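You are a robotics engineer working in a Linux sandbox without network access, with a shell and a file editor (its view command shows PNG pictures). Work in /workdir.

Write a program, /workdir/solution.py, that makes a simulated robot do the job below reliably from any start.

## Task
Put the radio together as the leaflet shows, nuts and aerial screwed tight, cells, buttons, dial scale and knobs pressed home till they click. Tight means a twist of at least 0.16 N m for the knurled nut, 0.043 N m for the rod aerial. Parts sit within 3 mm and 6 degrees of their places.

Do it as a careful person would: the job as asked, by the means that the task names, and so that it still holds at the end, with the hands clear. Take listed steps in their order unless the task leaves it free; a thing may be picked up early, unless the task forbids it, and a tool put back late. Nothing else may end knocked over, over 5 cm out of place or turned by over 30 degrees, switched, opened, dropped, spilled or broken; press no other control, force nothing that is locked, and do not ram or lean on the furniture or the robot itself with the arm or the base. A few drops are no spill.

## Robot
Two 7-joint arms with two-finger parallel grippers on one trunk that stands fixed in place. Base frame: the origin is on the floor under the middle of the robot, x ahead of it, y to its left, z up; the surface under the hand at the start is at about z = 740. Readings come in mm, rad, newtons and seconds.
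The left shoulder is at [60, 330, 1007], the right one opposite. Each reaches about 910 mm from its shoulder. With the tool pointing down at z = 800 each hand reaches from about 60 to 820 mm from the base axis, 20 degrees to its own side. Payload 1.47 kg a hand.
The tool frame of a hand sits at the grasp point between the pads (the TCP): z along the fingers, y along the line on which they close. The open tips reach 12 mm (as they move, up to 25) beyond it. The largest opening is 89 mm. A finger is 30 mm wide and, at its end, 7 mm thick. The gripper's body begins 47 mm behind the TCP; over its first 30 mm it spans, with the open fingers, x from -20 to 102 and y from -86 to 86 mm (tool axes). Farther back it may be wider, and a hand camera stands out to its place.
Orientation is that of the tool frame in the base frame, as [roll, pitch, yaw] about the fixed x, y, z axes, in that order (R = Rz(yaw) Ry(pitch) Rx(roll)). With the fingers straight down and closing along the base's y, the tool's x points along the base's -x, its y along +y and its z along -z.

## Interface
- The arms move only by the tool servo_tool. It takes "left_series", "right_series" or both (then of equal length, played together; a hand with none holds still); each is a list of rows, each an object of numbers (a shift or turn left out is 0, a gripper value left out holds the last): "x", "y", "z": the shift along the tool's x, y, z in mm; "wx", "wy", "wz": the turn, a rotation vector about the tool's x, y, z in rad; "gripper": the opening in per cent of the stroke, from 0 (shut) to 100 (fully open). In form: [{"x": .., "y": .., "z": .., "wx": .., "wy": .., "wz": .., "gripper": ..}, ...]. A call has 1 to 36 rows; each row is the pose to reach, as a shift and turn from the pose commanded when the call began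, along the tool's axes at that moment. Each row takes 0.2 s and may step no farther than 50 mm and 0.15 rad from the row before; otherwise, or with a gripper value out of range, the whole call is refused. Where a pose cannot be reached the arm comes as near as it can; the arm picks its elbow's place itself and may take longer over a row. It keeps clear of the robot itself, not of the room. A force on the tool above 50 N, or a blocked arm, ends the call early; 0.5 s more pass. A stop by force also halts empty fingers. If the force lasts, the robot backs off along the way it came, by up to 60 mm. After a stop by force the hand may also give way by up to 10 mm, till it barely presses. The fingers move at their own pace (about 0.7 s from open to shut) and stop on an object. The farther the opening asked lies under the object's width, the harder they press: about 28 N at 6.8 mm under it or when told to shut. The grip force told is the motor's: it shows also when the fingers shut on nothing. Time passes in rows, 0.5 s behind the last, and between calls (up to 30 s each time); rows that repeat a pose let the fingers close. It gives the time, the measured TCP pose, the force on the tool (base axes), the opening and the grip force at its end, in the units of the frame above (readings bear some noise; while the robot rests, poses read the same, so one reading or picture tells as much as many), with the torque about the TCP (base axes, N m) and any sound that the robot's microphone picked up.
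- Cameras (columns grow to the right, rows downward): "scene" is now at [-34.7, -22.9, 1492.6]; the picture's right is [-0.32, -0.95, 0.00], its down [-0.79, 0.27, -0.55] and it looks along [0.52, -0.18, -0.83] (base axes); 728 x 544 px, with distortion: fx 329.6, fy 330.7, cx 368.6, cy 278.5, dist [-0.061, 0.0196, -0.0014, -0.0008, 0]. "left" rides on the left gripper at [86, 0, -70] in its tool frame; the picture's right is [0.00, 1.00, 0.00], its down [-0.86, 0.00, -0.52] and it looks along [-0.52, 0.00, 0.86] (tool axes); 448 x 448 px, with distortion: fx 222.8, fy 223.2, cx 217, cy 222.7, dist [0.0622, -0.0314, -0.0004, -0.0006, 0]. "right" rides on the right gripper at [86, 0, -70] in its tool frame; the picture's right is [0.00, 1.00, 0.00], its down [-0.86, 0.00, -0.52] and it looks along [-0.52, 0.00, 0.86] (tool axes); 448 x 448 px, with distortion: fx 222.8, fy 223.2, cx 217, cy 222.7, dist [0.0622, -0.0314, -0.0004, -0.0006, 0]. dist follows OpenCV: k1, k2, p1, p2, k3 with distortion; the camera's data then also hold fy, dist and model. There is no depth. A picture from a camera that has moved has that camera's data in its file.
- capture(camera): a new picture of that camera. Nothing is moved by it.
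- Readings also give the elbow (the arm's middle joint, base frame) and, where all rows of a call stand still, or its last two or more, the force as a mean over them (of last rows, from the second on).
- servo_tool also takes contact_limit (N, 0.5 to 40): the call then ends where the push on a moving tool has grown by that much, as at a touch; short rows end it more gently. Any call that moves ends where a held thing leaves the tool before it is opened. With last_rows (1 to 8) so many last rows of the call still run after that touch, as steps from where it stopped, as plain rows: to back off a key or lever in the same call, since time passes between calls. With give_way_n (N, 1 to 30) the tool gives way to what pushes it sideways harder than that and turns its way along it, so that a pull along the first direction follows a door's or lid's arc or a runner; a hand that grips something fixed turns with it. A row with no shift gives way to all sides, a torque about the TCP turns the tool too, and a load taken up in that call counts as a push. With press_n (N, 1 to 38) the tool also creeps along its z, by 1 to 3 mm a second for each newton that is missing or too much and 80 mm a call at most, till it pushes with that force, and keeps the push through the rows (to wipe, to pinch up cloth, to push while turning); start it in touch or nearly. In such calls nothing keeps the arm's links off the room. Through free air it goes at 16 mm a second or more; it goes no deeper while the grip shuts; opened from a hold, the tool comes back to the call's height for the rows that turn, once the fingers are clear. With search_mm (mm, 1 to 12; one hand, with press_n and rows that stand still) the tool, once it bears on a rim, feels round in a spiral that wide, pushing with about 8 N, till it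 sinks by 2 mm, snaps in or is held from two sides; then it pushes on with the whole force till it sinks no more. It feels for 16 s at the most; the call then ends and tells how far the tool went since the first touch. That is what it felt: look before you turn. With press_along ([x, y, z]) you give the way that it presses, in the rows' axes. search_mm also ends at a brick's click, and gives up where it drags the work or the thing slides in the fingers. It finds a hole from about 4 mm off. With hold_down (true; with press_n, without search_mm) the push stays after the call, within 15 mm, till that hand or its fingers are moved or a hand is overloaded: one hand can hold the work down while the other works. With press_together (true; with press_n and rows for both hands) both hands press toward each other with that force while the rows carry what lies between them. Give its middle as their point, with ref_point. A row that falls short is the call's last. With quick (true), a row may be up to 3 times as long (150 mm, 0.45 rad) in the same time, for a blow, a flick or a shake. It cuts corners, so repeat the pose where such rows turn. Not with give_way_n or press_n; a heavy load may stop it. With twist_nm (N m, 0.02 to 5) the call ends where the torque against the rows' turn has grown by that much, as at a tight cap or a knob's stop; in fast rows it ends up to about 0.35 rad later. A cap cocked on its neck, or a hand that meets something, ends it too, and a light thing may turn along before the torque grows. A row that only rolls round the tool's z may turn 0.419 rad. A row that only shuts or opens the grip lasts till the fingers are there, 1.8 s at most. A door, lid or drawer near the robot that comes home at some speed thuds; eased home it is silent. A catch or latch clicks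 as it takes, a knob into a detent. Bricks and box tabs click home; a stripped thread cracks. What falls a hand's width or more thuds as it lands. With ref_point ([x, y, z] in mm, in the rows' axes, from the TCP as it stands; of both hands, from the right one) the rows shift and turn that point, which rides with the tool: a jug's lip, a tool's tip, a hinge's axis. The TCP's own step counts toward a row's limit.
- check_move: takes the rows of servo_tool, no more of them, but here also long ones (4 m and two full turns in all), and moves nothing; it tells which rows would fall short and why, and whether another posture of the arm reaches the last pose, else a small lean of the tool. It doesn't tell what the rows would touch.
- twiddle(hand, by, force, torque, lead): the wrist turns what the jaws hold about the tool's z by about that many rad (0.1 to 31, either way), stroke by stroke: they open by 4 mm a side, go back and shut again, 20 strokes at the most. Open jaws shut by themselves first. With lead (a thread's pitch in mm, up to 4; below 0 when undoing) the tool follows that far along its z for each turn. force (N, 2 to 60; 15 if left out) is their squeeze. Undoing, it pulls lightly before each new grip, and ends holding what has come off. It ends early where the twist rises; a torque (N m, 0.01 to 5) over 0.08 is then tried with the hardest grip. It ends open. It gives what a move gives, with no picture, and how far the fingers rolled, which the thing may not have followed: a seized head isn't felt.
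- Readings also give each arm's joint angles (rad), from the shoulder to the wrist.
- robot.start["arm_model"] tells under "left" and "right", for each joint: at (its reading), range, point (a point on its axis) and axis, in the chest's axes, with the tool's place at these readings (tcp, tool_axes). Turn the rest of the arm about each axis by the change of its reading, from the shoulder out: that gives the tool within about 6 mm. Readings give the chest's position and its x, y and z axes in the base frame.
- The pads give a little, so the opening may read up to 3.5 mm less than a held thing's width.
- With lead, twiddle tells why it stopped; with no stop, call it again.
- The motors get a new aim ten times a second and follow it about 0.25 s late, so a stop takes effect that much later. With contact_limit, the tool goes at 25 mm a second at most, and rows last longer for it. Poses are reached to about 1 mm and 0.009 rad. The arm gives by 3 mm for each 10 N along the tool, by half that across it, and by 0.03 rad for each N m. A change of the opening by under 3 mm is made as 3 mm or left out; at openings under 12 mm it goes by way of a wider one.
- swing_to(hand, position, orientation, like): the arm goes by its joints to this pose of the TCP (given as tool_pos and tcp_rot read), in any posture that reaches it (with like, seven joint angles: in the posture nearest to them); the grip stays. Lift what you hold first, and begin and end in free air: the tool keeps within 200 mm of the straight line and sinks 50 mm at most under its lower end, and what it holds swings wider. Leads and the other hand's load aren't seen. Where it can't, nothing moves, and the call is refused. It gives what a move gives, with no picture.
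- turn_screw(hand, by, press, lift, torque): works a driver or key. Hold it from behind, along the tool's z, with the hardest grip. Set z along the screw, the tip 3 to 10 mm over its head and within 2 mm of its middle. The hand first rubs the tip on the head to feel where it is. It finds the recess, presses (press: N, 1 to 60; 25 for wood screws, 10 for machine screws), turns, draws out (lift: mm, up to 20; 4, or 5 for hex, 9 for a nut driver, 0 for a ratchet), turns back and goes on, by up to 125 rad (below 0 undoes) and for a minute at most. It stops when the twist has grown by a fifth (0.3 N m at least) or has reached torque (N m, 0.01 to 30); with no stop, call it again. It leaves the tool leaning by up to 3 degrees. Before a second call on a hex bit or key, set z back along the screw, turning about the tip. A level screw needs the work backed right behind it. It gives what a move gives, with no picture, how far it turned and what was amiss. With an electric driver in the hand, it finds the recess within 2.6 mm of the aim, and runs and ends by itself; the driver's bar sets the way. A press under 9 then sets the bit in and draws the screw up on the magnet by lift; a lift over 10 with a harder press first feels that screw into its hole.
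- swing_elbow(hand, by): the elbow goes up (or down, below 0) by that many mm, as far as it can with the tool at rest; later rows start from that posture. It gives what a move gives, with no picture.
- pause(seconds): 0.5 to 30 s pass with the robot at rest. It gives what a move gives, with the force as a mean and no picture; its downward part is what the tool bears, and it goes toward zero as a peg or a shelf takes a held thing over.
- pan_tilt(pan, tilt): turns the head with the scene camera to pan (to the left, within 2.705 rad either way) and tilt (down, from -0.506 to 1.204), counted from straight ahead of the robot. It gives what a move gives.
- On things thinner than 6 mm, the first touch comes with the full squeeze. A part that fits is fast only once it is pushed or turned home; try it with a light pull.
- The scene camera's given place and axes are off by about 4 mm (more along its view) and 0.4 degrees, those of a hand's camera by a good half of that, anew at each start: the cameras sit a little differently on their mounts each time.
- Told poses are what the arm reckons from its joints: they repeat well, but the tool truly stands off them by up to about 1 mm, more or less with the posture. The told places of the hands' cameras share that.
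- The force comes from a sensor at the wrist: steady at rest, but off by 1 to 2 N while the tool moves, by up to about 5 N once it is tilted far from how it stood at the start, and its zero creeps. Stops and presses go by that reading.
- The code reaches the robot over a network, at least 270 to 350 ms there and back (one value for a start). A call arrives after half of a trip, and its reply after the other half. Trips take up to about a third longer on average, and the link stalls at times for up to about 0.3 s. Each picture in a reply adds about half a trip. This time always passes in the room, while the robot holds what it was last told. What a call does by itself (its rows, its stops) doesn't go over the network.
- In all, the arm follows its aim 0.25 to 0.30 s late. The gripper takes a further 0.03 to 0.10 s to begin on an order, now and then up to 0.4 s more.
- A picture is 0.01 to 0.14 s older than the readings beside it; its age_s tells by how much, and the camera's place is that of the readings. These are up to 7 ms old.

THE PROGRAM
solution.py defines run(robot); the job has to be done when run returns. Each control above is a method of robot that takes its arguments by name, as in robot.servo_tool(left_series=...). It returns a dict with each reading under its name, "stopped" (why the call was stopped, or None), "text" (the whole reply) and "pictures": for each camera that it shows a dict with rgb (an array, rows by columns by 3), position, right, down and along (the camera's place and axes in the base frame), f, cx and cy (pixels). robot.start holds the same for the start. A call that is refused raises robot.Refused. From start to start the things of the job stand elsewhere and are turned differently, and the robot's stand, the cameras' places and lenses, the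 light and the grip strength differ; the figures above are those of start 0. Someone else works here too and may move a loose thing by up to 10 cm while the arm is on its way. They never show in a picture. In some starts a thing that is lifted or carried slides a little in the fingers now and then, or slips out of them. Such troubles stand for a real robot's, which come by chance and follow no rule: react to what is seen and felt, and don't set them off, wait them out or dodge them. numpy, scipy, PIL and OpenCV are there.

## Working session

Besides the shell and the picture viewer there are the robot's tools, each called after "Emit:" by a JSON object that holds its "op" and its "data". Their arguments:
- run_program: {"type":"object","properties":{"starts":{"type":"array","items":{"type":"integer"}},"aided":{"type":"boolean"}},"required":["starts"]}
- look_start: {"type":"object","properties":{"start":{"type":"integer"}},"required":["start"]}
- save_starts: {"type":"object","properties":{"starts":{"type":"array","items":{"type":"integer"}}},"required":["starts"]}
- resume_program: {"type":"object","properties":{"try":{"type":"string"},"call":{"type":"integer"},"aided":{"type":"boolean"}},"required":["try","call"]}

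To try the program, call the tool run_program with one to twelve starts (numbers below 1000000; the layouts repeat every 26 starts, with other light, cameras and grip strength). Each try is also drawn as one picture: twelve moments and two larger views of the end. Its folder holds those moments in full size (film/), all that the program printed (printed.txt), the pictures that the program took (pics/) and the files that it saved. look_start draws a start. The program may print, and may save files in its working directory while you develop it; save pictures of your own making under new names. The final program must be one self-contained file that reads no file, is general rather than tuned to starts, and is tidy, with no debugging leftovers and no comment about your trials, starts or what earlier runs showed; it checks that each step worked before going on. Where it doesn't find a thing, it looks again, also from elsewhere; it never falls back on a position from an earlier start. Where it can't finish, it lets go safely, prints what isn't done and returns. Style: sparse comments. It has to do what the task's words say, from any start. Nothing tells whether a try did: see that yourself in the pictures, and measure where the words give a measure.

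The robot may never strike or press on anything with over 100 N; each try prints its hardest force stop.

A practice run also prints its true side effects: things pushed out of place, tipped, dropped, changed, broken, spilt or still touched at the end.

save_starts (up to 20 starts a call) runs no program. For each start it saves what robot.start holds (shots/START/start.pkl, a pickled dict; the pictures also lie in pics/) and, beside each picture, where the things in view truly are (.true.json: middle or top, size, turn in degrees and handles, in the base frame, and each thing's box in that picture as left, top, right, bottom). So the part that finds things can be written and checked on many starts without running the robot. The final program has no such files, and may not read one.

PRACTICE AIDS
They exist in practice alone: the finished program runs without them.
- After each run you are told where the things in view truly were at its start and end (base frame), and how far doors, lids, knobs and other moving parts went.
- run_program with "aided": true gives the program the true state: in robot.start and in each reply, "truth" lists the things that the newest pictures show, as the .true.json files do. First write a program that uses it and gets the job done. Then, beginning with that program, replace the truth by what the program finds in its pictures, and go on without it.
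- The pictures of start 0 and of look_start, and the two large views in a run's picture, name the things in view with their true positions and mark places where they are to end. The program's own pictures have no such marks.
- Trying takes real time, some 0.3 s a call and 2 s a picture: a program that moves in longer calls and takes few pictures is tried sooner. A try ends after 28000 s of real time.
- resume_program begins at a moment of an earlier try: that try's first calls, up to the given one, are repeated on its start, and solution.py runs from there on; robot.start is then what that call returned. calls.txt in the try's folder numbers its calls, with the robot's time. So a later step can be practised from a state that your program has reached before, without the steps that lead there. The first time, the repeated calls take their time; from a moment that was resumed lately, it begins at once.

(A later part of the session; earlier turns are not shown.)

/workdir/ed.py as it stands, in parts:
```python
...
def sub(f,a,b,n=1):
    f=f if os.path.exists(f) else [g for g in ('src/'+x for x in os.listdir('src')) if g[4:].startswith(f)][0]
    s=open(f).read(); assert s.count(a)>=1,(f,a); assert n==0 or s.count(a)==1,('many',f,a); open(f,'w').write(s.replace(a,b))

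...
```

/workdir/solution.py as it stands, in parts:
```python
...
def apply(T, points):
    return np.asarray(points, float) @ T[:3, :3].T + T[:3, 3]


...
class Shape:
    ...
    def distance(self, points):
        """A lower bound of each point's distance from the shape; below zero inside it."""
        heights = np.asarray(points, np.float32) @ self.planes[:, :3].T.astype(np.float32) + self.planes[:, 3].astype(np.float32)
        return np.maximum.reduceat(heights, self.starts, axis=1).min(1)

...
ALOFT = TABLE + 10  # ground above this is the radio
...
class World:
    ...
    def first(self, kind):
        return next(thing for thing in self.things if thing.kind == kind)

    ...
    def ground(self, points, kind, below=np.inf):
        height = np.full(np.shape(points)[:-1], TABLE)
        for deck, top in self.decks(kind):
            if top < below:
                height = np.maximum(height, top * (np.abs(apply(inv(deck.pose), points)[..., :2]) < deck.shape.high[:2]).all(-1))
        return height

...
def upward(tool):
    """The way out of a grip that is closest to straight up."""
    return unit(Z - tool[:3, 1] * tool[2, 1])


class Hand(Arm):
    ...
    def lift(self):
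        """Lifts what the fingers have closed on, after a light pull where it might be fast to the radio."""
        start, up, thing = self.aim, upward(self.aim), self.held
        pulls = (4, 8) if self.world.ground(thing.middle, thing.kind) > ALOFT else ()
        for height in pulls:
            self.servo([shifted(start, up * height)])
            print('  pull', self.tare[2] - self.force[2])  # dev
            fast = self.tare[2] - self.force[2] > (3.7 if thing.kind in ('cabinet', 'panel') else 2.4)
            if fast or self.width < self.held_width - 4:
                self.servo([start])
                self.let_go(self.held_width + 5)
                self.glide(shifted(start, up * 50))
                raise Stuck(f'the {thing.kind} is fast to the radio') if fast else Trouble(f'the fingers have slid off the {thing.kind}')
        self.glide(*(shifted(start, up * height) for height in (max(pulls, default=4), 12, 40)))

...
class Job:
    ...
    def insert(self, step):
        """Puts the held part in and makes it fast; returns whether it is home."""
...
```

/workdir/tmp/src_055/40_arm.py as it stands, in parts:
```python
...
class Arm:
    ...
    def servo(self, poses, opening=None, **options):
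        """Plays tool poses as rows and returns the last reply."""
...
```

```bash
cd /workdir && sed -n 1,380p src/90_job.py
```

```text
# ---------------------------------------------------------------- the job

SURVEY = {'right': [((460, -160, 990), 0), ((530, -160, 970), 31), ((680, -400, 970), 31), ((460, -400, 990), 0), ((460, -640, 990), 0), ((550, -640, 970), 31),
                    ((620, -520, 980), 5), ((620, -260, 980), 5)],
          'left': [((460, 200, 990), 0), ((570, 200, 970), 31), ((680, -20, 970), 31), ((460, -20, 990), 0)]}
ASIDES = ((-75, 0, -25), (-70, 0, -70), (0, 70, -40), (0, -70, -40), (-50, 0, -110), (0, 0, -60))
FLANKS = ((-45, 85, -10), (-45, -85, -10), (-45, 60, -50), (-45, -60, -50), (0, 70, -40), (0, -70, -40))
PROBES = ((0, 0), (1.2, 0), (-1.2, 0), (0, 1), (0, -1), (2.4, 0), (-2.4, 0), (1.2, 1.2), (-1.2, -1.2), (1.2, -1.2), (-1.2, 1.2))
TELLING = ('speaker', 'cabinet', 'panel', 'handle', 'dial scale')
LEEWAY = {'speaker': 6, 'amplifier': 9, 'tuner': 9, 'handle': 6, 'dial scale': 2, 'nut': 2.5, 'volume knob': 3.5, 'tuning knob': 3.5}
THREADS = {'nut': (1.0, 0.16), 'aerial': (0.8, 0.043)}
PRESS_SPOTS = {'speaker': (-38, -34), 'cabinet': (0, -44), 'panel': (0, -28)}
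ATTEMPTS = 12
HEIGHTS = {'chassis': TABLE, 'panel': TABLE + 88.8}


class Job:
    def __init__(self, robot):
        self.robot, self.world, self.steps = robot, World(), leaflet_steps()
        self.left, self.right = Hand(robot, 'left', self.world), Hand(robot, 'right', self.world)
        self.left.other, self.right.other = self.hands = self.right, self.left

    # ---- looking

    def overview(self):
        views = []
        for hand in self.hands:
            sway = RANDOM.uniform(-1, 1, 3) * (0, 90, 0) * (self.world.doubt > 0)
            targets = [tool_pose(point + sway, 0, pitch) for point, pitch in SURVEY[hand.side]]
            views += [hand.look(T) for T, strain in zip(targets, hand.solve(targets)[1]) if np.isfinite(strain)]
        return views

    def survey(self):
        world = self.world
        for attempt in range(3):
            world.doubt = attempt
            views = self.overview()
            world.measure_table(views)
            world.discover(world.things[:len(LARGE)], views)
            if len(world.besides()) == len(LARGE):
                break
        for kind in FLAT:
            if world.first(kind).pose is None:
                raise Trouble(f'the {kind} is nowhere to be seen')
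        marks = [thing for thing in world.besides() if thing.kind in ('chassis', 'cabinet', 'panel', 'tray')]
        for thing in marks:
            thing.pose = levelled(thing.pose)
        for hand in self.hands:
            fit(marks, [view for view in views if view.arm is hand], (), (4, 3, 2, 1.5, 1.2), (3, 3, 0.01, 1e-4, 1e-4, 0.03), True)
            print(hand.side, step_between(np.eye(4), hand.mount) * [1, 1, 1, 1e3, 1e3, 1e3])  # dev
        settle(world.first('leaflet'), views, marks)
        world.discover(world.things[len(LARGE):], views)
        for kind, home in HOMES.items():
            if world.first(kind).pose is None:
                world.first(kind).pose = world.first('tray').pose @ home
        print('survey', ' | '.join(f'{t.kind} {t.quality:.2f} ' + ('' if t.pose is None else str(t.middle.round().astype(int).tolist())) for t in world.things))  # dev

    def calibrate(self):
        """Finds how the right camera sits on its mount, from all round the chassis."""
        chassis = self.world.first('chassis')
        *_, views = self.right.look_round(chassis.middle - 30 * Z, 215, 4, [chassis], (0,))
        ways = [settle(Thing('chassis', chassis.pose @ S), views, self.world.besides(chassis)) for S in spins(Z, 2)]
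        print('ways', [round(way.quality, 2) for way in ways])  # dev
        chassis.pose = max(ways, key=lambda way: way.quality).pose
        fit([chassis], views, self.world.besides(chassis), (5, 4, 3, 2, 1.5, 1.5, 1.2, 1.2), (4, 4, 0.01, 1e-4, 1e-4, 0.03), True, 0.25)
        print('calibrate', len(views), step_between(np.eye(4), self.right.mount) * [1, 1, 1, 1e3, 1e3, 1e3], chassis.pose[:3, 3], heading(chassis.pose[:3, 0]))  # dev
        chassis.mounted, chassis.quality = True, GOOD

    def locate(self, thing, views, radius=40, point=None):
        """Whether the pictures show the thing within a radius of where it was, if need be on top of the radio."""
        before, point = thing.pose, thing.middle if point is None else point
        decks = [deck for deck, _ in self.world.decks(thing.kind) if deck.kind != 'tray']
        near = [deck for deck in decks if np.linalg.norm((deck.middle - point)[:2]) < radius + deck.shape.radius]
        best = 0
        for bare in ([[], near] if near else [[]])[::-1 if self.world.ground(point, thing.kind) > ALOFT else 1]:
            if best < 0.6:
                for view in views:
                    view.cover(self.world.besides(thing), bare)
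                found, thing.pose = thing.pose, before
                if self.world.find(thing, views, around(point, radius + thing.shape.radius), max(GOOD, best + 0.03), 0.7):
                    best = thing.quality
                    print('  locate', thing.kind, True, round(thing.quality, 2), thing.middle, 'moved', thing.middle - point, 'tilt', round(leaning(thing.pose @ pose(R=DOWN)), 1), 'BARE' * bool(bare))  # dev
                else:
                    thing.pose = found
        best or print('  locate', thing.kind, False)  # dev
        return best > 0

    def hand_at(self, point):
        return self.right if point[1] < 0 else self.left

    def look_near(self, thing, point, radius=150, sure=0.62):
        """Whether the thing is seen near a point: surely from one side, or else from several."""
        point = np.r_[point[:2], self.world.ground(point, thing.kind) + 10]
        return any(self.locate(thing, views, radius, point) and (len(views) > 1 or thing.quality >= sure)
                   for views in self.hand_at(point).look_round(point, 260, 3, self.world.besides()))

    def shake_out(self, hand, thing):
        """Opens a hand just over the table; returns whether the thing had lodged behind its shut fingers."""
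        _, spot = self.free_spots(thing, {hand, self.right})[0]
        low = tool_pose(spot + Z * (fingertip(0) + 4))
        print('  shake out')  # dev
        hand.go(shifted(low, 25 * Z))
        hand.touch(low, 3)
        for opening in (20, 40):
            hand.let_go(opening)
        hand.glide(shifted(low, 50 * Z))
        return self.look_near(thing, spot)

    def feel_for(self, step):
        """Whether the fingers find the transformer in its pocket, where it shows grey on grey."""
        hand, chassis, hold = self.right, self.world.first('chassis'), step.seat @ step.holds[0]
        hand.open_to(step.width + 7)
        self.sight_radio(chassis, [hand.look(chassis.pose @ shifted(hold, 117 * Z))])
        hand.go(above := chassis.pose @ shifted(hold, 112 * Z))
        if hand.touch(chassis.pose @ hold, 4) < 2.5:
            hand.servo([hand.aim] * 2, 0)
        if found := abs(hand.width - step.width) < 3:
            step.thing.pose = chassis.pose @ step.seat
        print('  felt', hand.width)  # dev
        hand.let_go(step.width + 7)
        hand.glide(shifted(hand.aim, 8 * Z), above)
        return found

    def hunt(self, thing, afresh=False):
        """Looks for a thing near where it was, then in the hands, then all over the table, then round the large things."""
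        last = [] if afresh or thing.pose is None else [thing.middle]
        if any(self.look_near(thing, point) for point in last):
            return
        if thing.kind == 'transformer' and any(self.world.ground(point, thing.kind) > ALOFT for point in last) and self.feel_for(self.steps[0]):
            return
        if thing.kind in CAPS and any(self.shake_out(hand, thing) for hand in self.hands if hand.width < 1):
            return
        vague = [other for other in self.world.besides(thing) if other.kind in (*CAPS, 'nut', 'transformer') and not other.mounted and other.quality < GOOD + self.world.doubt / 20]
        self.world.discover([thing, *vague], self.overview())
        if thing.pose is not None and (thing.quality > GOOD or self.look_near(thing, thing.middle)):
            return
        if any(self.look_near(thing, other.middle, 220) for other in self.world.besides(thing) if other.kind in ('chassis', 'cabinet', 'tray')):
            return
        if not any(self.look_near(thing, point, sure=GOOD) for point in last):
            thing.pose = None
            raise Trouble(f'the {thing.kind} is nowhere to be seen')

    def sight_radio(self, base, views):
        """Fits the chassis or the panel, and moves all that is mounted along with it."""
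        before, others, height = base.pose, self.world.besides(base), HEIGHTS[base.kind]

        def attempt(T):
            for _ in range(3):
                self.world.move_radio(base, levelled(T, height))
                seen = Thing(base.kind, base.pose, base.shape)
                quality = fit([seen], views, others, (5, 4, 3, 2, 1.5, 1.2), (3, 3, 0.3, 0.003, 0.003, 0.03), sway=0.05)[0]
                T = seen.pose
                if np.abs(apply(T, base.shape.corners) - apply(base.pose, base.shape.corners)).max() < 2:
                    break
            return quality, T

        quality, T = attempt(before)
        for count, reach, swivel, enough in ((5, 8, 0.08, max(0.42, 0.8 * base.quality)), (24, 60, 0.5, 0.42 * (not base.quality))):
            if quality < enough:
                for view in views:
                    view.cover([thing for thing in others if not thing.mounted])
                spread = np.array([reach, reach, 0, 0, 0, swivel])
                starts = climb(base.shape, scatter(np.tile(levelled(before, height), (count, 1, 1)), base.shape, spread), views, 0.7 * spread, 10, 30, 500)
                quality, T = max([(quality + 0.02, T), *map(attempt, starts)], key=lambda find: find[0])
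                print('  radio searched', round(quality, 2))  # dev
        base.quality = quality * (quality > 0.33)
        self.world.move_radio(base, T if base.quality else before)
        print('  radio', round(quality, 2), (step_between(before, base.pose) * [1, 1, 1, 1e3, 1e3, 1e3])[[0, 1, 2, 5]])  # dev
        if not base.quality:
            raise Trouble('the radio is not where it was')

    def sight_load(self, hand, view):
        """Measures how the part sits in the fingers: as it was meant to, slid down or, where its shape can tell, any other way."""
        thing, others, y = hand.held, self.world.besides(hand.held), view.tool[:3, 1]
        sight, down = thing.middle - view.pose[:3, 3], -upward(view.tool)

        def attempt(T, along, freedom, windows=(3, 2, 1.5, 1.2)):
            seen = Thing(thing.kind, T)
            return fit([seen], [view], others, windows, freedom, sway=0.02, axes=np.c_[np.cross(y, along), y, along])[0], seen.pose

        quality, T = attempt(thing.pose, unit(sight - y * (sight @ y)), (0.15, 0.15, 0.02, 0.002, 0.001, 0.002))
        note = f'kept {quality:.2f}'  # dev
        if thing.kind not in BOARDS:
            slid, U = max((attempt(shifted(thing.pose, down * by), down, (0.03, 0.15, 2, 0.002, 0.001, 0.002)) for by in (2.5, 5, 8, 11)), key=lambda find: find[0])
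            if slid > quality + 0.1 and gap(U, thing.pose)[0] > 2.2:
                quality, T = slid, U
                note += f' SLID {quality:.2f}'  # dev
            starts = [T @ pose(X * by) for by in (range(-75, 76, 15) if thing.kind in ('cabinet', 'panel') and quality < 0.55 else (0,))]
            free, U = max((attempt(start, down, (2, 0.3, 3, 0.01, 0.1, 0.01), (8, 6, 5, 4, 3, 2, 1.5, 1.2)) for start in starts), key=lambda find: find[0])
            shift = np.linalg.norm(apply(U - T, thing.shape.middle))
            if free > quality + min(0.04 + 0.05 * shift + (thing.kind not in TELLING), 0.18 if len(starts) > 1 else 0.3):
                quality, T = free, U
                note += f' free {quality:.2f}'  # dev
        print('  load', note, step_between(hand.grip @ pose(thing.shape.middle), inv(view.tool) @ T @ pose(thing.shape.middle)) * [1, 1, 1, 1e3, 1e3, 1e3])  # dev
        if thing.kind in ('cabinet', 'panel') and quality < GOOD and self.world.doubt < 1:
            hand.askew = True
            raise Trouble(f'the {thing.kind} does not sit in the fingers as it should')
        thing.pose, hand.grip = T, inv(view.tool) @ T

    # ---- picking up

    def seatings(self, step):
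        """For each of a step's holds that the right hand can use at the radio: its cost and the best turn of the part."""
        base, options = self.world.first('chassis').pose @ pose(Z * (HEIGHTS[step.base] - TABLE)), list(itertools.product(step.holds, step.turns))
        cost = sum(self.right.solve([base @ pose(Z * height) @ step.seat @ S @ hold for hold, S in options])[1] for height in (0, step.entry + 60)) / 2
        cost = cost.reshape(len(step.holds), -1)
        radio = [thing for thing in self.world.things if thing.mounted or thing is step.thing]
        room = [self.right.clearance([base @ step.seat @ step.turns[row.argmin()] @ hold], step.width, radio, 5) for hold, row in zip(step.holds, cost)]
        return [(row.min() + leaning(step.seat @ hold) / 15 + 5 - max(free, -5), hold) for hold, row, free in zip(step.holds, cost, room) if np.isfinite(row.min())]

    def first_hold(self, step, T, seatings, near=None):
        """The best hold on a part lying at T from which it gets to its seat without being put down, or None."""
        parts = [T @ S for S in SYMMETRY.get(step.kind, [np.eye(4)])]
        offers = [(cost + leaning(part @ hold) / 15, part @ hold, part, step.width) for cost, hold in seatings for part in parts if leaning(part @ hold) < 40]
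        if offers or step.kind not in PASSED:
            return self.right.best_hold(offers, near)
        return self.left.best_hold(loose_offers(Thing(step.kind, T)), near, functools.partial(meetings, step, seatings))

    def look_over(self, hand, thing, tool, way):
        """Pictures of a thing from the side and from where the fingers come at it, and how far off that is."""
        over = max(40, ((apply(thing.pose, thing.shape.corners) - apply(tool, Z * 24)) @ way).max() + 22)
        hover = shifted(tool, way * over) @ pose((-5, 0, -8))
        if np.isinf(hand.solve(hover)[1][0]):
            hover = shifted(tool, way * (over + 5))
        edge_on = thing.kind in BOARDS and abs(tool[:3, 1] @ thing.pose[:3, 1]) > 0.7
        asides = [hover @ pose(offset) for offset in (FLANKS if edge_on else ASIDES)]
        asides = [T for T, strain in zip(asides, hand.solve(asides)[1]) if np.isfinite(strain) and hand.clearance([T]) > 12]
        return [hand.look(T) for T in (*asides[:1 + edge_on], hover)], over

    def grasp(self, thing, plan):
        """Closes on the thing with the hold that the plan gives once it has been seen from close by; returns the hand, or None if there is no hold."""
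        hold, still = plan(None), False
        for _ in range(5):
            if hold is None:
                return None
            hand, tool, before = hold.hand, hold.tool, thing.middle
            hand.open_to(max(hold.opening, 30))
            views, over = self.look_over(hand, thing, tool, upward(tool))
            if not self.locate(thing, views) and not still:
                if not self.locate(thing, views[-1:], 120):
                    self.hunt(thing)
                hold, still = plan(None), np.linalg.norm(thing.middle - before) < 5
                continue
            hold, still = plan(tool), False
            if hold and hold.hand is hand and max(gap(hold.tool, tool)) < 25:
                break
        else:
            raise Trouble(f'the {thing.kind} does not stay in sight')
        above = shifted(hold.tool, upward(hold.tool) * (over - 12))
        try:
            hand.approach(above, hold.opening)
            if hand.leant or hand.touch(hold.tool, 5) > 2.5 + 1.5 * self.world.doubt ** 2:
                raise Trouble(f'the {hand.side} hand met something over the {thing.kind}')
            hand.close_on(thing, hold)
        except Trouble:
            self.world.failures.append(hold.tool)
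            hand.open_to(hold.opening)
            hand.glide(above)
            raise
        return hand

    def loose_hold(self, thing, near=None, ignore=()):
        offers = loose_offers(thing)
        return min(filter(None, (hand.best_hold(offers, near, None, ignore) for hand in self.hands)), key=lambda hold: hold.cost, default=None)

    def fetch(self, step, ignore=()):
        """Carries a part that cannot be taken as it lies to a free spot where it can; returns whether a hand got at it."""
        thing = step.thing
        print('  fetch', thing.kind, len(ignore) * 'ANYHOW')  # dev
        hand = self.grasp(thing, lambda near: self.loose_hold(thing, near, ignore))
        if hand:
            hand.lift()
            self.set_down(hand)
        return bool(hand)

    def rough_hold(self, thing):
        offers = rough_offers(thing, heading(self.world.first('chassis').pose[:3, 0]))
        offers = [offer for offer in offers if self.right.clearance([shifted(offer[1], 3 * Z)], round(offer[3]) + 8, [thing], 2) > 1.5]
        return min(filter(None, (hand.best_hold(offers) for hand in self.hands)), key=lambda hold: hold.cost, default=None)

    def drag_out(self, thing):
        """Pulls a part that lies too close to the radio into the open; returns whether a hand got at it."""
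        hold = lowest(thing) < ALOFT and self.rough_hold(thing)
        if not hold:
            return False
        hand, above = hold.hand, shifted(hold.tool, 40 * Z)
        ways = [S[:3, 0] for S in spins(Z, 24) if hand.clearance([shifted(hold.tool, 3 * Z + S[:3, 0] * d) for d in (15, 30, 50)], hold.opening, [thing], 2) > 0]
        way = 50 * max(ways, key=lambda way: sum(self.world.room(apply(thing.pose, thing.shape.corners) + way * d, thing).min() for d in (15, 50)), default=0 * Z)
        print('  drag', hand.side, round(hold.width, 1), round(leaning(hold.tool)), way)  # dev
        hand.open_to(hold.opening)
        hand.go(above)
        self.world.failures.append(hold.tool)
        if hand.touch(hold.tool, 4) < 2.5:
            hand.servo([hand.aim] * 2, max(hold.width - 8, 0))
            hand.touch(shifted(hand.aim, way + 2 * Z), 8)
            hand.let_go(hold.opening)
            thing.pose = shifted(thing.pose, (hand.tool - hold.tool)[:3, 3] * (1, 1, 0))
        hand.glide(shifted(hand.aim, 40 * Z))
        return True

    def best_sweep(self, thing):
        """The hand, its first pose and the shift that push a part from the radio's side into the open, or None."""
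        chassis, points, offers = self.world.first('chassis'), apply(thing.pose, thing.shape.corners), []
        for way in (unit((chassis.pose @ S)[:3, 0] * (1, 1, 0)) for S in spins(Z, 12)):
            length = next(d for d in itertools.count(30, 10) if chassis.shape.distance(apply(inv(chassis.pose), points + way * d)).min() > 20)
            room = [self.world.room(points + way * d, thing).min() for d in range(0, length + 1, 5)]
            if min(room) > min(room[0], 0) - 2.5:
                offers += [(cost + length / 60 - way[0] / 3, T, way * (length + 5)) for cost, T in sweeps(thing, way)]
        for _, T, shift in sorted(offers, key=lambda offer: offer[0] + self.world.doubt * RANDOM.random() / 2):
            path = [shifted(T, Z * height + shift * share) for height in (0, 40) for share in np.linspace(0, 1, 8)]
            if self.right.clearance(path, 0, [thing], 0.8) > 0.7:
                for hand in self.hands:
                    if np.isfinite(hand.solve(path)[1]).all():
                        return hand, T, shift
        return None

    def sweep_out(self, thing):
        """Pushes a part that lies too close to the radio into the open; returns whether a hand got at it."""
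        sweep = lowest(thing) < ALOFT and self.best_sweep(thing)
        if not sweep:
            return False
        hand, start, shift = sweep
        print('  sweep', hand.side, start[:3, 3], start[:3, 2], start[:3, 0], shift)  # dev
        hand.open_to(0)
        hand.go(shifted(start, 40 * Z))
        if hand.touch(start, 3, 3) < 2.5:
            hand.touch(shifted(hand.aim, shift), 6)
            thing.pose = shifted(thing.pose, unit(shift) * max(0, (hand.tool - start)[:3, 3] @ unit(shift) - 5))
        hand.glide(shifted(hand.aim, 40 * Z))
        return True

    def clear_round(self, thing):
        """Moves one of the loose parts next to a thing away; returns whether there was one to be had."""
        steps = [step for step in self.steps if step.thing in self.world.besides(thing) and not step.thing.mounted]
        gaps = [step.thing.shape.distance(apply(inv(step.thing.pose) @ thing.pose, thing.shape.corners)).min() for step in steps]
        return any(self.fetch(steps[k]) for k in np.argsort(gaps) if gaps[k] < 25 + 15 * self.world.doubt)

    def dig_out(self, step):
        """For a part that offers no hold: looks closer, moves a neighbour away, feels for it among the tray's racks, drags or sweeps it out."""
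        thing = step.thing
        *_, views = self.hand_at(thing.middle).look_round(thing.middle, 160 + thing.shape.radius, 3, [thing])
        if not (self.locate(thing, views) and self.fetch(step) or self.clear_round(thing)
                or self.fetch(step, [self.world.first('tray')]) or self.drag_out(thing) or self.sweep_out(thing)):
            raise Trouble(f'no hand can get at the {thing.kind}')

    def make_room(self, step):
        """Moves a part out of the way early where the finished radio would box it in."""
        chassis, thing = self.world.first('chassis'), step.thing
        if thing.pose is None or chassis.shape.distance(apply(inv(chassis.pose), [thing.middle]))[0] > 120 + thing.shape.radius:
            return
        now = self.loose_hold(thing)
        chassis.shape = shape_of('radio')
        later = self.loose_hold(thing)
        chassis.shape = shape_of('chassis')
        print('  room', thing.kind, now and round(now.cost, 1), later and round(later.cost, 1))  # dev
        if now and (not later or later.cost > now.cost + 2.5):
            self.fetch(step)

    def free_spots(self, thing, hands):
        """Places on the table with their costs, roomy ones that the hands reach well first."""
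        spots = np.array([(x, y, TABLE) for x in range(270, 710, 30) for y in range(-780, 300, 30)], float)
        cost = np.maximum(70 + thing.shape.radius - self.world.room(spots, thing), 0) / 15 + np.linalg.norm(spots[:, :2] - (400, -150), axis=1) / 300
        for hand in hands:
            cost += np.minimum(hand.solve([tool_pose(spot + 40 * Z) for spot in spots])[1], 20)
        return [(cost[k], spots[k]) for k in np.argsort(cost)]

    def set_down(self, hand):
        """Puts the held part on the table, if it can be so that the next grip takes it to its place."""
        thing = hand.held
        step = next(step for step in self.steps if step.thing is thing)
        seatings, ways = self.seatings(step), ways_down(thing, hand.grip)
        if not ways:
            return
        _, way, rest = ways[0]
        options = [(cost, pose(spot) @ yaw) for cost, spot in self.free_spots(thing, self.hands if thing.kind in PASSED else {hand, self.right})[:40] for yaw in spins(Z, 12)]
        costs = hand.solve([T @ way @ inv(hand.grip) for _, T in options])[1] + [cost for cost, _ in options]
        if thing.kind in ROLLERS or thing.kind in ROUND and abs(rest[2, 2]) < 0.5:
            # It is not to roll toward the table's near edge.
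            costs += [3 * abs((T @ rest)[0, 1]) for _, T in options]
        chosen, held = None, hand.held
```

```bash
cd /workdir && sed -n 380,740p src/90_job.py
```

```text
        chosen, held = None, hand.held
        spots = (options[k][1] for k in np.argsort(costs)[:np.isfinite(costs).sum()])
        for spot in itertools.islice((T for T in spots if self.world.room(apply(T @ rest, thing.shape.face[:200]), thing).min() > 12), 40):
            if hand.clearance([shifted(spot @ way @ inv(hand.grip), Z * height) for height in (8, 30)], hand.width + 16, limit=6) > 4:
                chosen = spot if chosen is None else chosen
                hand.held, thing.pose = None, spot @ rest
                useful = self.first_hold(step, thing.pose, seatings)
                hand.held, thing.pose = held, hand.tool @ hand.grip
                if useful:
                    chosen = spot
                    break
        if chosen is None:
            raise Trouble(f'there is no room to put the {thing.kind} down')
        target = chosen @ way @ inv(hand.grip)
        hand.go(shifted(target, Z * 30))
        hand.glide(shifted(target, Z * 14))
        hand.touch(shifted(target, -1.0 * Z), 2.5, 2)
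        hand.let_go(hand.width + 16)
        thing.pose = chosen @ rest
        hand.glide(shifted(hand.aim, Z * (thing.shape.radius + 25)))

    def show_board(self, thing):
        """Holds a board that lay on its components before the right camera, which tells its top from its foot."""
        left, right = self.left, self.right
        poses = [tool_pose((450, 0, 980), azimuth, pitch) @ turn(Z, roll) for azimuth in (-120, -90) for pitch in (85, 105) for roll in (0, 90, 180, 270)]
        left.go(poses[np.argmin(left.solve(poses)[1])])
        for target, sight in right.viewpoints(thing.middle, 170, (25, 50, 75), [thing]):
            if sight @ thing.pose[:3, 1] < -0.7:
                views = [right.look(target)]
                fit([thing], views, left.body(), (10, 8, 6, 5, 4, 3, 2, 1.5, 1.2), (3, 3, 3, 0.03, 0.03, 0.03))
                kept, turned = (components(thing.kind, T, views) for T in (thing.pose, thing.pose @ end_for_end(thing)))
                print('  shown', kept, turned, sight @ thing.pose[:3, 1])  # dev
                if turned > kept:
                    left.grip = left.grip @ end_for_end(thing)
                break
        right.rest()

    def hand_over(self, step, seatings):
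        """The left hand turns the part in the air, and the right one takes it from there."""
        left, right, thing = self.left, self.right, step.thing
        if thing.kind in BOARDS and left.grip[2, 1] < -0.6:
            self.show_board(thing)
        givers = [tool_pose((450, y, 960), azimuth, pitch) @ turn(Z, roll) @ pose(-apply(left.grip, thing.shape.middle))
                  for y in (-40, -160) for azimuth in range(-150, 1, 30) for pitch in (40, 60, 80, 95) for roll in (0, 90, 180, 270)]
        ways = meetings(step, seatings, left.grip, left.width)
        options = [(cost + strain, T, hold, S) for T, strain in zip(givers, left.solve(givers)[1]) if np.isfinite(strain)
                   for cost, hold, S in ways if leaning(T @ left.grip @ S @ hold) < 105]
        takers = [T @ left.grip @ S @ hold for _, T, hold, S in options]
        costs = [option[0] for option in options] + sum(right.solve([T @ pose(offset) for T in takers])[1] for offset in ((0, 0, 0), (-40, 0, -100))) / 2 if options else []
        if not np.isfinite(costs).any():
            raise Trouble(f'the hands cannot pass the {thing.kind} between them')
        _, giver, hold, S = options[np.argmin(costs)]
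        print('  meet', costs.min(), giver[:3, 3], giver[:3, 2], giver[:3, 0], takers[np.argmin(costs)][:3, [2, 0]].T.ravel())  # dev
        right.rest()
        left.go(giver)
        thing.pose, left.grip = thing.pose @ S, left.grip @ S
        right.open_to(step.width + 18)
        views, over = self.look_over(right, thing, thing.pose @ hold, -(thing.pose @ hold)[:3, 2])
        left.check_load(left.call('pause', seconds=0.5))
        before = thing.pose
        fit([thing], views, left.body(), (10, 8, 6, 5, 4, 3, 2, 1.5, 1.2), (4, 4, 4, 0.05, 0.05, 0.05))
        print('  passed', step_between(before, thing.pose) * [1, 1, 1, 1e3, 1e3, 1e3])  # dev
        if thing.kind in BOARDS:
            thing.pose = board_way(thing, views, thing.pose)
            if gap(thing.pose, before)[1] > 90:
                left.grip = inv(left.tool) @ thing.pose
                right.rest()
                raise Trouble(f'the {thing.kind} is held at the wrong end')
        taken = Hold(0, right, thing.pose @ hold, thing.pose, step.width, step.width + 18)
        right.glide(taken.tool @ pose((12 - over) * Z))
        try:
            if right.touch(taken.tool, 5) > 2.5:
                raise Trouble(f'the right hand met something on the way to the {thing.kind}')
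            right.close_on(thing, taken)
        except Trouble:
            right.open_to(taken.opening)
            right.glide(taken.tool @ pose(-over * Z))
            right.rest()
            raise
        left.let_go(left.width + 16)
        left.glide(left.aim @ pose(-60 * Z))
        left.rest()
        thing.pose = right.tool @ right.grip

    def take(self, step):
        """Gets the step's part into the right hand."""
        thing, seatings = step.thing, self.seatings(step)
        if not seatings:
            raise Trouble(f'the place of the {thing.kind} is out of reach')
        for _ in range(6):
            if thing.pose is None:
                self.hunt(thing)
            if thing.kind == 'cabinet' and thing.pose[2, 2] > 0.9:
                self.check_front(thing)
            hand = self.grasp(thing, lambda near: self.first_hold(step, thing.pose, seatings, near))
            if hand:
                hand.lift()
                return self.hand_over(step, seatings) if hand is self.left else None
            if not self.fetch(step):
                self.dig_out(step)
        raise Trouble(f'the {thing.kind} cannot be held as its place asks')

    # ---- putting in

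    def place(self, step):
        """Lowers the held part into its place, trying beside the aim where it stops short; returns whether it is surely down."""
        hand, thing, base = self.right, step.thing, self.world.first(step.base)
        seats = [step.seat @ S for S in step.turns]
        seat = seats[np.argmin(hand.solve([base.pose @ T @ inv(hand.grip) for T in seats])[1])]

        def target(height):
            return base.pose @ pose(Z * height) @ seat @ inv(hand.grip)

        high = max(step.entry + 22, TABLE + 128 - apply(base.pose @ seat, thing.shape.corners)[:, 2].min())
        hand.go(target(high) @ pose(-step.back * X))
        view = hand.look()
        self.sight_load(hand, view)
        self.sight_radio(base, [view])
        hand.go(target(high - 5))
        over, weight = step.entry + 6, hand.force[2]
        if (short := hand.touch(target(over), 4)) > 2:
            if short > 9:
                raise Trouble(f'the {thing.kind} met something over its place')
            over += short + 6
            hand.glide(target(over))
        for count, (dx, dy) in enumerate(PROBES):
            view = hand.look()
            self.sight_load(hand, view)
            if not step.back:
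                self.sight_radio(base, [view])
            hand.creep(shifted(target(over - 3), hand.aim[:3, :3] @ (dx, dy, 0)))
            print('  at entry', dx, dy, step_between(target(over - 3), hand.tool) @ np.kron(np.eye(2), base.pose[:3, :3]) * [1, 1, 1, 1e3, 1e3, 1e3])  # dev
            short = hand.touch(shifted(hand.aim, Z * (step.short + 1.5 - over)), 5, 2) - 1.5
            print('  down', round(short, 1), step_between(target(step.short), hand.tool) @ np.kron(np.eye(2), base.pose[:3, :3]) * [1, 1, 1, 1e3, 1e3, 1e3], hand.force)  # dev
            if short < max(LEEWAY.get(thing.kind, 1.5), 0.35 * count):
                return short < 1.5
            stopped = hand.aim
            hand.glide(shifted(stopped, 3 * Z))
            if hand.force[2] < weight - 1.8 and short + step.short < step.entry:
                print('  jammed')  # dev
                hand.glide(stopped)
                return False
            hand.glide(shifted(stopped, Z * max(4, over - step.short - short)), step=5)
        raise Trouble(f'the {thing.kind} does not go in')

    def check_front(self, thing):
        """Looks at one of the cabinet's long sides to tell its front from its back."""
        for target, sight in self.right.viewpoints(thing.middle, 220, (-15, 50), [thing]):
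            if abs(sight @ thing.pose[:3, 1]) > 0.42:
                views = [self.right.look(target)]
                if self.locate(thing, views, 120) and facing(thing, views) > 0.03:
                    return
        raise Trouble(f'the front of the {thing.kind} cannot be made out')

    def release(self, step):
        hand = self.right
        hand.let_go(step.width + step.play)
        self.mount(step)
        way = upward(hand.aim) if step.kind != 'cell' else Z
        hand.glide(shifted(hand.aim, way * 8), shifted(hand.aim, way * max(30, TABLE + 150 - hand.aim[2, 3])), step=20)

    def mount(self, step):
        step.thing.pose, step.thing.mounted = self.world.first(step.base).pose @ step.seat, True

    def insert(self, step):
        """Puts the held part in and makes it fast; returns whether it is home."""
        clicks, down = self.right.clicks, self.place(step)
        step.turned, step.urged = 0, False
        home = self.screw(step) if step.finish == 'screw' else down if step.finish == 'set' else self.right.clicks > clicks
        self.release(step)
        if not home and step.finish != 'screw':
            home = self.press(step)
        return home and (step.finish != 'set' or self.inspect(step))

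    def urge(self, step):
        """Makes a part fast that already stands in its place; returns whether it is home."""
        step.urged = True
        if step.finish != 'screw':
            self.mount(step)
            return self.press(step)
        seatings = self.seatings(step)
        if not self.grasp(step.thing, lambda near: self.first_hold(step, step.thing.pose, seatings, near) if self.in_place(step) else None):
            return False
        home = self.screw(step)
        self.release(step)
        return home

    def in_place(self, step):
        """Whether the part, as last seen, is in its place or stands right over it."""
        if step.thing.pose is None or step.thing is self.right.held:
            return False
        seat = self.world.first(step.base).pose @ step.seat
        misses = [step_between(seat, step.thing.pose @ S) for S in SYMMETRY.get(step.kind, [np.eye(4)])]
        return any(np.linalg.norm(miss[:2]) < 3.5 and miss[2] < step.entry + 2 and np.linalg.norm(miss[3:]) < 0.2 for miss in misses)

    def fit_part(self, step):
        there = self.in_place(step)
        try:
            if there and not step.urged:
                home = self.urge(step)
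            else:
                if self.right.held is not step.thing:
                    self.take(step)
                home = self.insert(step)
        except Stuck:
            home = there
        if not home:
            raise Trouble(f'the {step.kind} is not home')
        self.mount(step)
        if step.kind == 'cabinet':
            self.world.close_up()

    def screw(self, step):
        """Runs the held part down its thread and tightens it; returns whether it took the twist."""
        hand, (lead, twist) = self.right, THREADS[step.kind]
        hand.held, stops = None, 0
        for _ in range(6):
            reply = hand.call('twiddle', hand='right', by=30, lead=lead, torque=twist)
            step.turned, stops = step.turned + abs(reply['fingers rolled']), stops + bool(reply['stopped'])
            if reply['stopped'] and (hand.width < step.width / 2 or step.turned > 28 or stops > 2):
                break
        if step.turned < 20:
            return False
        start = hand.aim
        for _ in range(3):
            if self.tighten(step, 1.2 * twist + 0.01):
                return True
            hand.let_go(step.width + 10)
            hand.glide(start)
        return False

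    def tighten(self, step, twist):
        """Grips and turns a part till the wrist feels that twist; bearing down keeps the radio from turning along."""
        hand, felt = self.right, 0
        rest = np.median([hand.call('pause', seconds=0.5)['right_wrist_torque'][2] for _ in range(3)])
        hand.servo([hand.aim] * 3, 0)
        for _ in range(10):
            if felt < twist and hand.width > step.width / 2:
                felt = hand.bear_down([hand.aim @ turn(Z, angle) for angle in (0, 1.5, 3)], 9)['right_wrist_torque'][2] - rest
                print('  twist', round(felt, 3), round(step.turned, 1))  # dev
        hand.ease_off()
        return felt >= twist

    def press(self, step):
        """Presses on a part with shut fingers, harder and harder where it has to click; returns whether it went home."""
        hand, thing, base, clicks = self.right, step.thing, self.world.first(step.base), self.right.clicks
        hand.open_to(0)
        corners = apply(step.seat, thing.shape.corners)
        spot = np.r_[PRESS_SPOTS.get(step.kind, step.seat[:2, 3] * (0.9 if step.kind == 'cell' else 1, 1)), corners[:, 2].max()]
        targets = [base.pose @ T for T in holding(spot, 0, (0, 90, 180, 270))]
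        costs = [gap(T, hand.tool)[1] / 90 - min(hand.clearance([T], ignore=[thing]), 4) for T in targets] + hand.solve(targets)[1]
        costs += hand.solve([shifted(T, 80 * Z) for T in targets])[1]
        target = targets[np.argmin(costs)]
        above = shifted(target, Z * max(25, step.entry + 8, TABLE + 150 - target[2, 3]))
        hand.go(above)
        short = hand.touch(shifted(target, -2 * Z), 4) - 2
        print('  pressing from', short)  # dev
        for force in (16, 23, 30, 38) if step.finish == 'press' else (8,):
            if hand.clicks == clicks and -1.9 < short < step.entry:
                hand.bear_down([hand.aim] * 3, force)
                print('  pressed', force, hand.tool[2, 3] - target[2, 3], hand.force)  # dev
        home = hand.clicks > clicks if step.finish == 'press' else -1.9 < hand.tool[2, 3] - target[2, 3] < 2.5
        hand.ease_off()
        hand.glide(shifted(hand.aim, 8 * Z), above)
        return home

    def inspect(self, step):
        """Whether the part is seen in its place, from where the hand is or else from another side; a board shows only its faces."""
        hand, thing, base = self.right, step.thing, self.world.first(step.base)
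        board = thing.kind in BOARDS
        sides = (T for T, sight in hand.viewpoints(thing.middle + 15 * Z, 170, (-15, 0, 50), [thing]) if not board or abs(sight @ base.pose[:3, 1]) > 0.42)
        for target in itertools.islice(itertools.chain([] if board else [None], sides), 3):
            view = hand.look(target)
            self.sight_radio(base, [view])
            seen = Thing(thing.kind, thing.pose)
            quality = fit([seen], [view], self.world.besides(thing), (3, 2, 1.5, 1.2), (0.3, 0.3, 0.1, 0.01, 0.01, 0.005), sway=0.02)[0]
            view.cover([])  # dev
            print('  inspect', round(quality, 2), round(colour_fit(seen, [view])[0], 1), step_between(step.seat, inv(base.pose) @ seen.pose) * [1, 1, 1, 1e3, 1e3, 1e3])  # dev
            if quality > 0.3:
                return True
        return False

    # ---- the whole job

    def recover(self, step, attempt):
        """Gets back to a state from which a step can be tried again."""
        step.thing.mounted = False
        for hand in self.hands:
            if hand.held and (hand is self.left or hand.askew or hand.held is not step.thing or attempt % 2 == 0):
                hand.go(shifted(hand.aim, Z * max(10, TABLE + 180 - hand.aim[2, 3])))
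                self.set_down(hand)
        base = self.world.first('panel' if self.world.first('panel').mounted else 'chassis')
        if not base.quality or any(self.world.ground(T[:3, 3], step.kind) > ALOFT for T in self.world.failures[-1:]):
            *_, views = self.right.look_round(base.middle, 300, 2, self.world.besides())
            self.sight_radio(base, views)
        if base.kind == step.base:
            step.thing.seat = base.pose @ step.seat
        if not self.right.held:
            self.hunt(step.thing, attempt % 4 == 0)
            if len(self.world.failures) > 2 and attempt % 3 == 1 and not self.in_place(step) and not self.clear_round(step.thing):
                self.drag_out(step.thing)

    def persist(self, action, step):
        self.world.failures.clear()
        for attempt in range(ATTEMPTS):
            self.world.doubt = min(attempt / 2, 2)
            try:
                if attempt:
                    self.recover(step, attempt)
                return action(step)
            except Trouble as trouble:
                print(f'{step.kind}: {trouble}')
        raise Trouble(f'the {step.kind} could not be fitted')

    def assign(self):
        """Gives each step a part of its kind, those near the chassis first."""
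        chassis = self.world.first('chassis')
        things = sorted(self.world.things, key=lambda thing: np.inf if thing.pose is None else np.linalg.norm(thing.middle - chassis.middle))
        for step in self.steps:
            step.thing = next(thing for thing in things if thing.kind == step.kind)
            things.remove(step.thing)

    def prepare(self):
        self.survey()
        self.calibrate()
        self.assign()
        for step in self.steps:
            if step.base == 'panel' or step.kind == 'panel':
                self.persist(self.make_room, step)

    def do(self, step):
        self.persist(self.fit_part, step)
        step.done = True

    def withdraw(self):
        """Puts down what the hands still hold and takes them out of the way."""
        for hand in self.hands:
            try:
                if hand.held:
                    self.set_down(hand)
                hand.rest()
            except Trouble as trouble:
                print(trouble)


def run(robot):
    job = Job(robot)
    try:
        job.prepare()
        for step in job.steps:
            job.do(step)
    except Trouble as trouble:
        print(trouble)
    job.withdraw()
    missing = [step.kind for step in job.steps if not step.done]
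    print('Not done: ' + ', '.join(missing) if missing else 'The radio is put together.')
```

```bash
cd /workdir && cat > /tmp/e.py <<'EOF'
import sys; sys.path.insert(0,'/workdir')
from ed import *
sub('70', """        start, up, thing = self.aim, upward(self.aim), self.held
        pulls = (4, 8) if self.world.ground(thing.middle, thing.kind) > ALOFT else ()
""", """        start, up, thing, chassis = self.aim, upward(self.aim), self.held, self.world.first('chassis')
        beside = chassis.shape.distance(apply(inv(chassis.pose) @ thing.pose, thing.shape.corners)).min() < 15
        pulls = (4, 8) if beside or self.world.ground(thing.middle, thing.kind) > ALOFT else ()
""")
sub('70', """            if fast or self.width < self.held_width - 4:
                self.servo([start])
""", """            if fast or self.width < self.held_width - 4:
                self.world.failures.append(start)
                self.servo([start])
""")
EOF
python3 /tmp/e.py && python3 build.py final && python3 -m pyflakes solution.py 2>/dev/null; wc solution.py; grep -n "dev\b" solution.py | head; grep -n "print" solution.py; grep -n "open(\|np.save\|pickle\|imwrite" solution.py; cat src/40_arm.py
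```

```text
  2220  15890 124706 solution.py
2176:                print(f'{step.kind}: {trouble}')
2207:                print(trouble)
2217:        print(trouble)
2220:    print('Not done: ' + ', '.join(missing) if missing else 'The radio is put together.')
# ---------------------------------------------------------------- arms

DOWN = np.diag([1.0, -1, -1])
MOUNT = pose((86, 0, -70), np.array([[0, -0.8558, -0.5173], [1, 0, 0], [0, -0.5173, 0.8558]]))
STROKE = 88.8
ROW_KEYS = ('x', 'y', 'z', 'wx', 'wy', 'wz')


class Trouble(Exception):
    """A step did not work out and has to be looked at again."""


class Refusal(Trouble):
    """The robot would not make a move."""


class Stuck(Trouble):
    """The part between the fingers is fast to the radio."""


def tool_pose(p, azimuth=0, pitch=0):
    """Fingers down, the camera toward the azimuth, and the fingers pitched that way."""
    return pose(p) @ turn(Z, azimuth) @ turn(Y, -pitch) @ pose(R=DOWN)


def between(A, B, step=10.0, angle=0.1):
    """The poses of a straight move, without the first."""
    move = step_between(A, B)
    n = max(1, int(np.ceil(max(np.linalg.norm(move[:3]) / step, np.linalg.norm(move[3:]) / angle))))
    return [nudged(A, move * (i + 1) / n) for i in range(n)]


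class Arm:
    def __init__(self, robot, side):
        self.robot, self.side = robot, side
        start = robot.start
        model, chest = start['arm_model'][side], pose(start['chest position'], np.transpose(start['chest axes']))
        self.axes, self.points = unit(np.array(model['axis']) @ chest[:3, :3].T), apply(chest, model['point'])
        self.at, self.limits = np.array(model['at']), np.transpose(model['range'])
        self.tool_at = chest @ pose(model['tcp'], rot(rotvec(np.transpose(model['tool_axes']))))
        self.shoulder = self.points[0]
        self.mount, self.cast, self.eyes = np.eye(4), None, []
        self.read(start)
        self.aim = self.tool

    def read(self, reply):
        self.joints = np.array(reply[self.side + '_joint angles'])
        self.tool = pose(reply[self.side + '_tool_pos'], Rotation.from_euler('xyz', reply[self.side + '_tcp_rot']).as_matrix())
        self.force, self.width = np.array(reply[self.side + '_force']), reply[self.side + '_gripper_width']
        return reply

    def forward(self, joints):
        """Tool poses, joint axes and points on them, for rows of joint angles."""
        R, p, axes, points = np.tile(np.eye(3), (len(joints), 1, 1)), np.zeros((len(joints), 3)), [], []
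        for axis, point, angle in zip(self.axes, self.points, (joints - self.at).T):
            axes.append(R @ axis)
            points.append(R @ point + p)
            R = R @ rot(angle[:, None] * axis)
            p = points[-1] - R @ point
        moved = np.tile(np.eye(4), (len(joints), 1, 1))
        moved[:, :3, :3], moved[:, :3, 3] = R, p
        return moved @ self.tool_at, np.stack(axes, 1), np.stack(points, 1)

    def solve(self, targets, near=None, slack=0.15):
        """Elbow-up joint angles for tool poses, and how strained each posture is (inf: out of reach)."""
        targets = np.reshape(targets, (-1, 4, 4))
        rest, pull = np.array([0, 0.3, 0, 1.8, 0, 1.0, 0]), np.array([0.05, 0.3, 1, 0.3, 1, 0.3, 0.1]) ** 2
        low, high = self.limits[0] + 0.3, self.limits[1] - 0.3
        low[3], low[5] = 0.65, -0.8
        q = np.tile(rest if near is None else near, (len(targets), 1))
        if near is None:
            wrist = targets[:, :3, 3] - 247 * targets[:, :3, 2] - self.shoulder
            q[:, 0] = np.arctan2(wrist[:, 1], wrist[:, 0]) * np.sign(self.axes[0, 2])
            tool, axes, _ = self.forward(q)
            a, b = tool[:, :3, 0], targets[:, :3, 0] + targets[:, :3, 2] * (targets[:, 2, 0] / (1 - targets[:, 2, 2] + 1e-6))[:, None]
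            q[:, 6] = np.arctan2((np.cross(a, b) * axes[:, 6]).sum(1), (a * b).sum(1))
        for _ in range(30):
            tool, axes, points = self.forward(q)
            miss = np.c_[targets[:, :3, 3] - tool[:, :3, 3], 200 * rotvec(targets[:, :3, :3] @ tool[:, :3, :3].transpose(0, 2, 1))]
            Jt = np.concatenate([np.cross(axes, tool[:, None, :3, 3] - points), 200 * axes], 2)
            over = q - np.clip(q, low, high)
            stiffness = pull + 100 * (over != 0) + 2 + 0.3 * (miss ** 2).sum(1, keepdims=True)
            H = Jt @ Jt.transpose(0, 2, 1) + stiffness[:, None] * np.eye(7)
            step = np.linalg.solve(H, Jt @ miss[..., None] - (pull * (q - rest) + 100 * over)[..., None])[..., 0]
            q = q + step / np.maximum(np.abs(step).max(1, keepdims=True) / 0.35, 1)
        strain = (pull * (q - rest) ** 2).sum(1) + 30 * (over ** 2).sum(1)
        wrist = targets[:, :3, 3] - 247 * targets[:, :3, 2]
        own, opposite = (np.linalg.norm(wrist[:, :2] - self.shoulder[:2] * (1, side), axis=1) for side in (1, -1))
        apart = (opposite > 240) & (wrist[:, 0] > 120) & ((own > 280) | (wrist[:, 2] > 930))
        return q, np.where(apart & (np.linalg.norm(miss, axis=1) < 1.5) & (np.abs(over).max(1) < slack), strain, np.inf)

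    def call(self, name, **arguments):
        """A call after which the commanded pose is only known from the reading."""
        try:
            reply = self.read(getattr(self.robot, name)(**arguments))
        except self.robot.Refused as refusal:
            raise Refusal(f'the {self.side} arm refused to move: {refusal}')
        self.aim = self.tool
        return reply

    def servo(self, poses, opening=None, **options):
        """Plays tool poses as rows and returns the last reply."""
        for first in range(0, len(poses), 36):
            chunk, back = poses[first:first + 36], inv(self.aim)
            rows = [dict(zip(ROW_KEYS, step_between(np.eye(4), back @ T).tolist())) for T in chunk]
            if opening is not None:
                rows[0]['gripper'] = float(np.clip(100 * opening / STROKE, 0, 100))
            reply = self.call('servo_tool', **{self.side + '_series': rows}, **options)
            if reply['stopped']:
                break
            if 'press_n' not in options and gap(self.tool, chunk[-1])[0] < 2.5:
                self.aim = chunk[-1]
        return reply

    def swing(self, target, like):
        reply = self.call('swing_to', hand=self.side, position=target[:3, 3].tolist(), like=like.tolist(),
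                          orientation=Rotation.from_matrix(target[:3, :3]).as_euler('xyz').tolist())
        if gap(self.tool, target)[0] < 2.5:
            self.aim = target
        return reply
```

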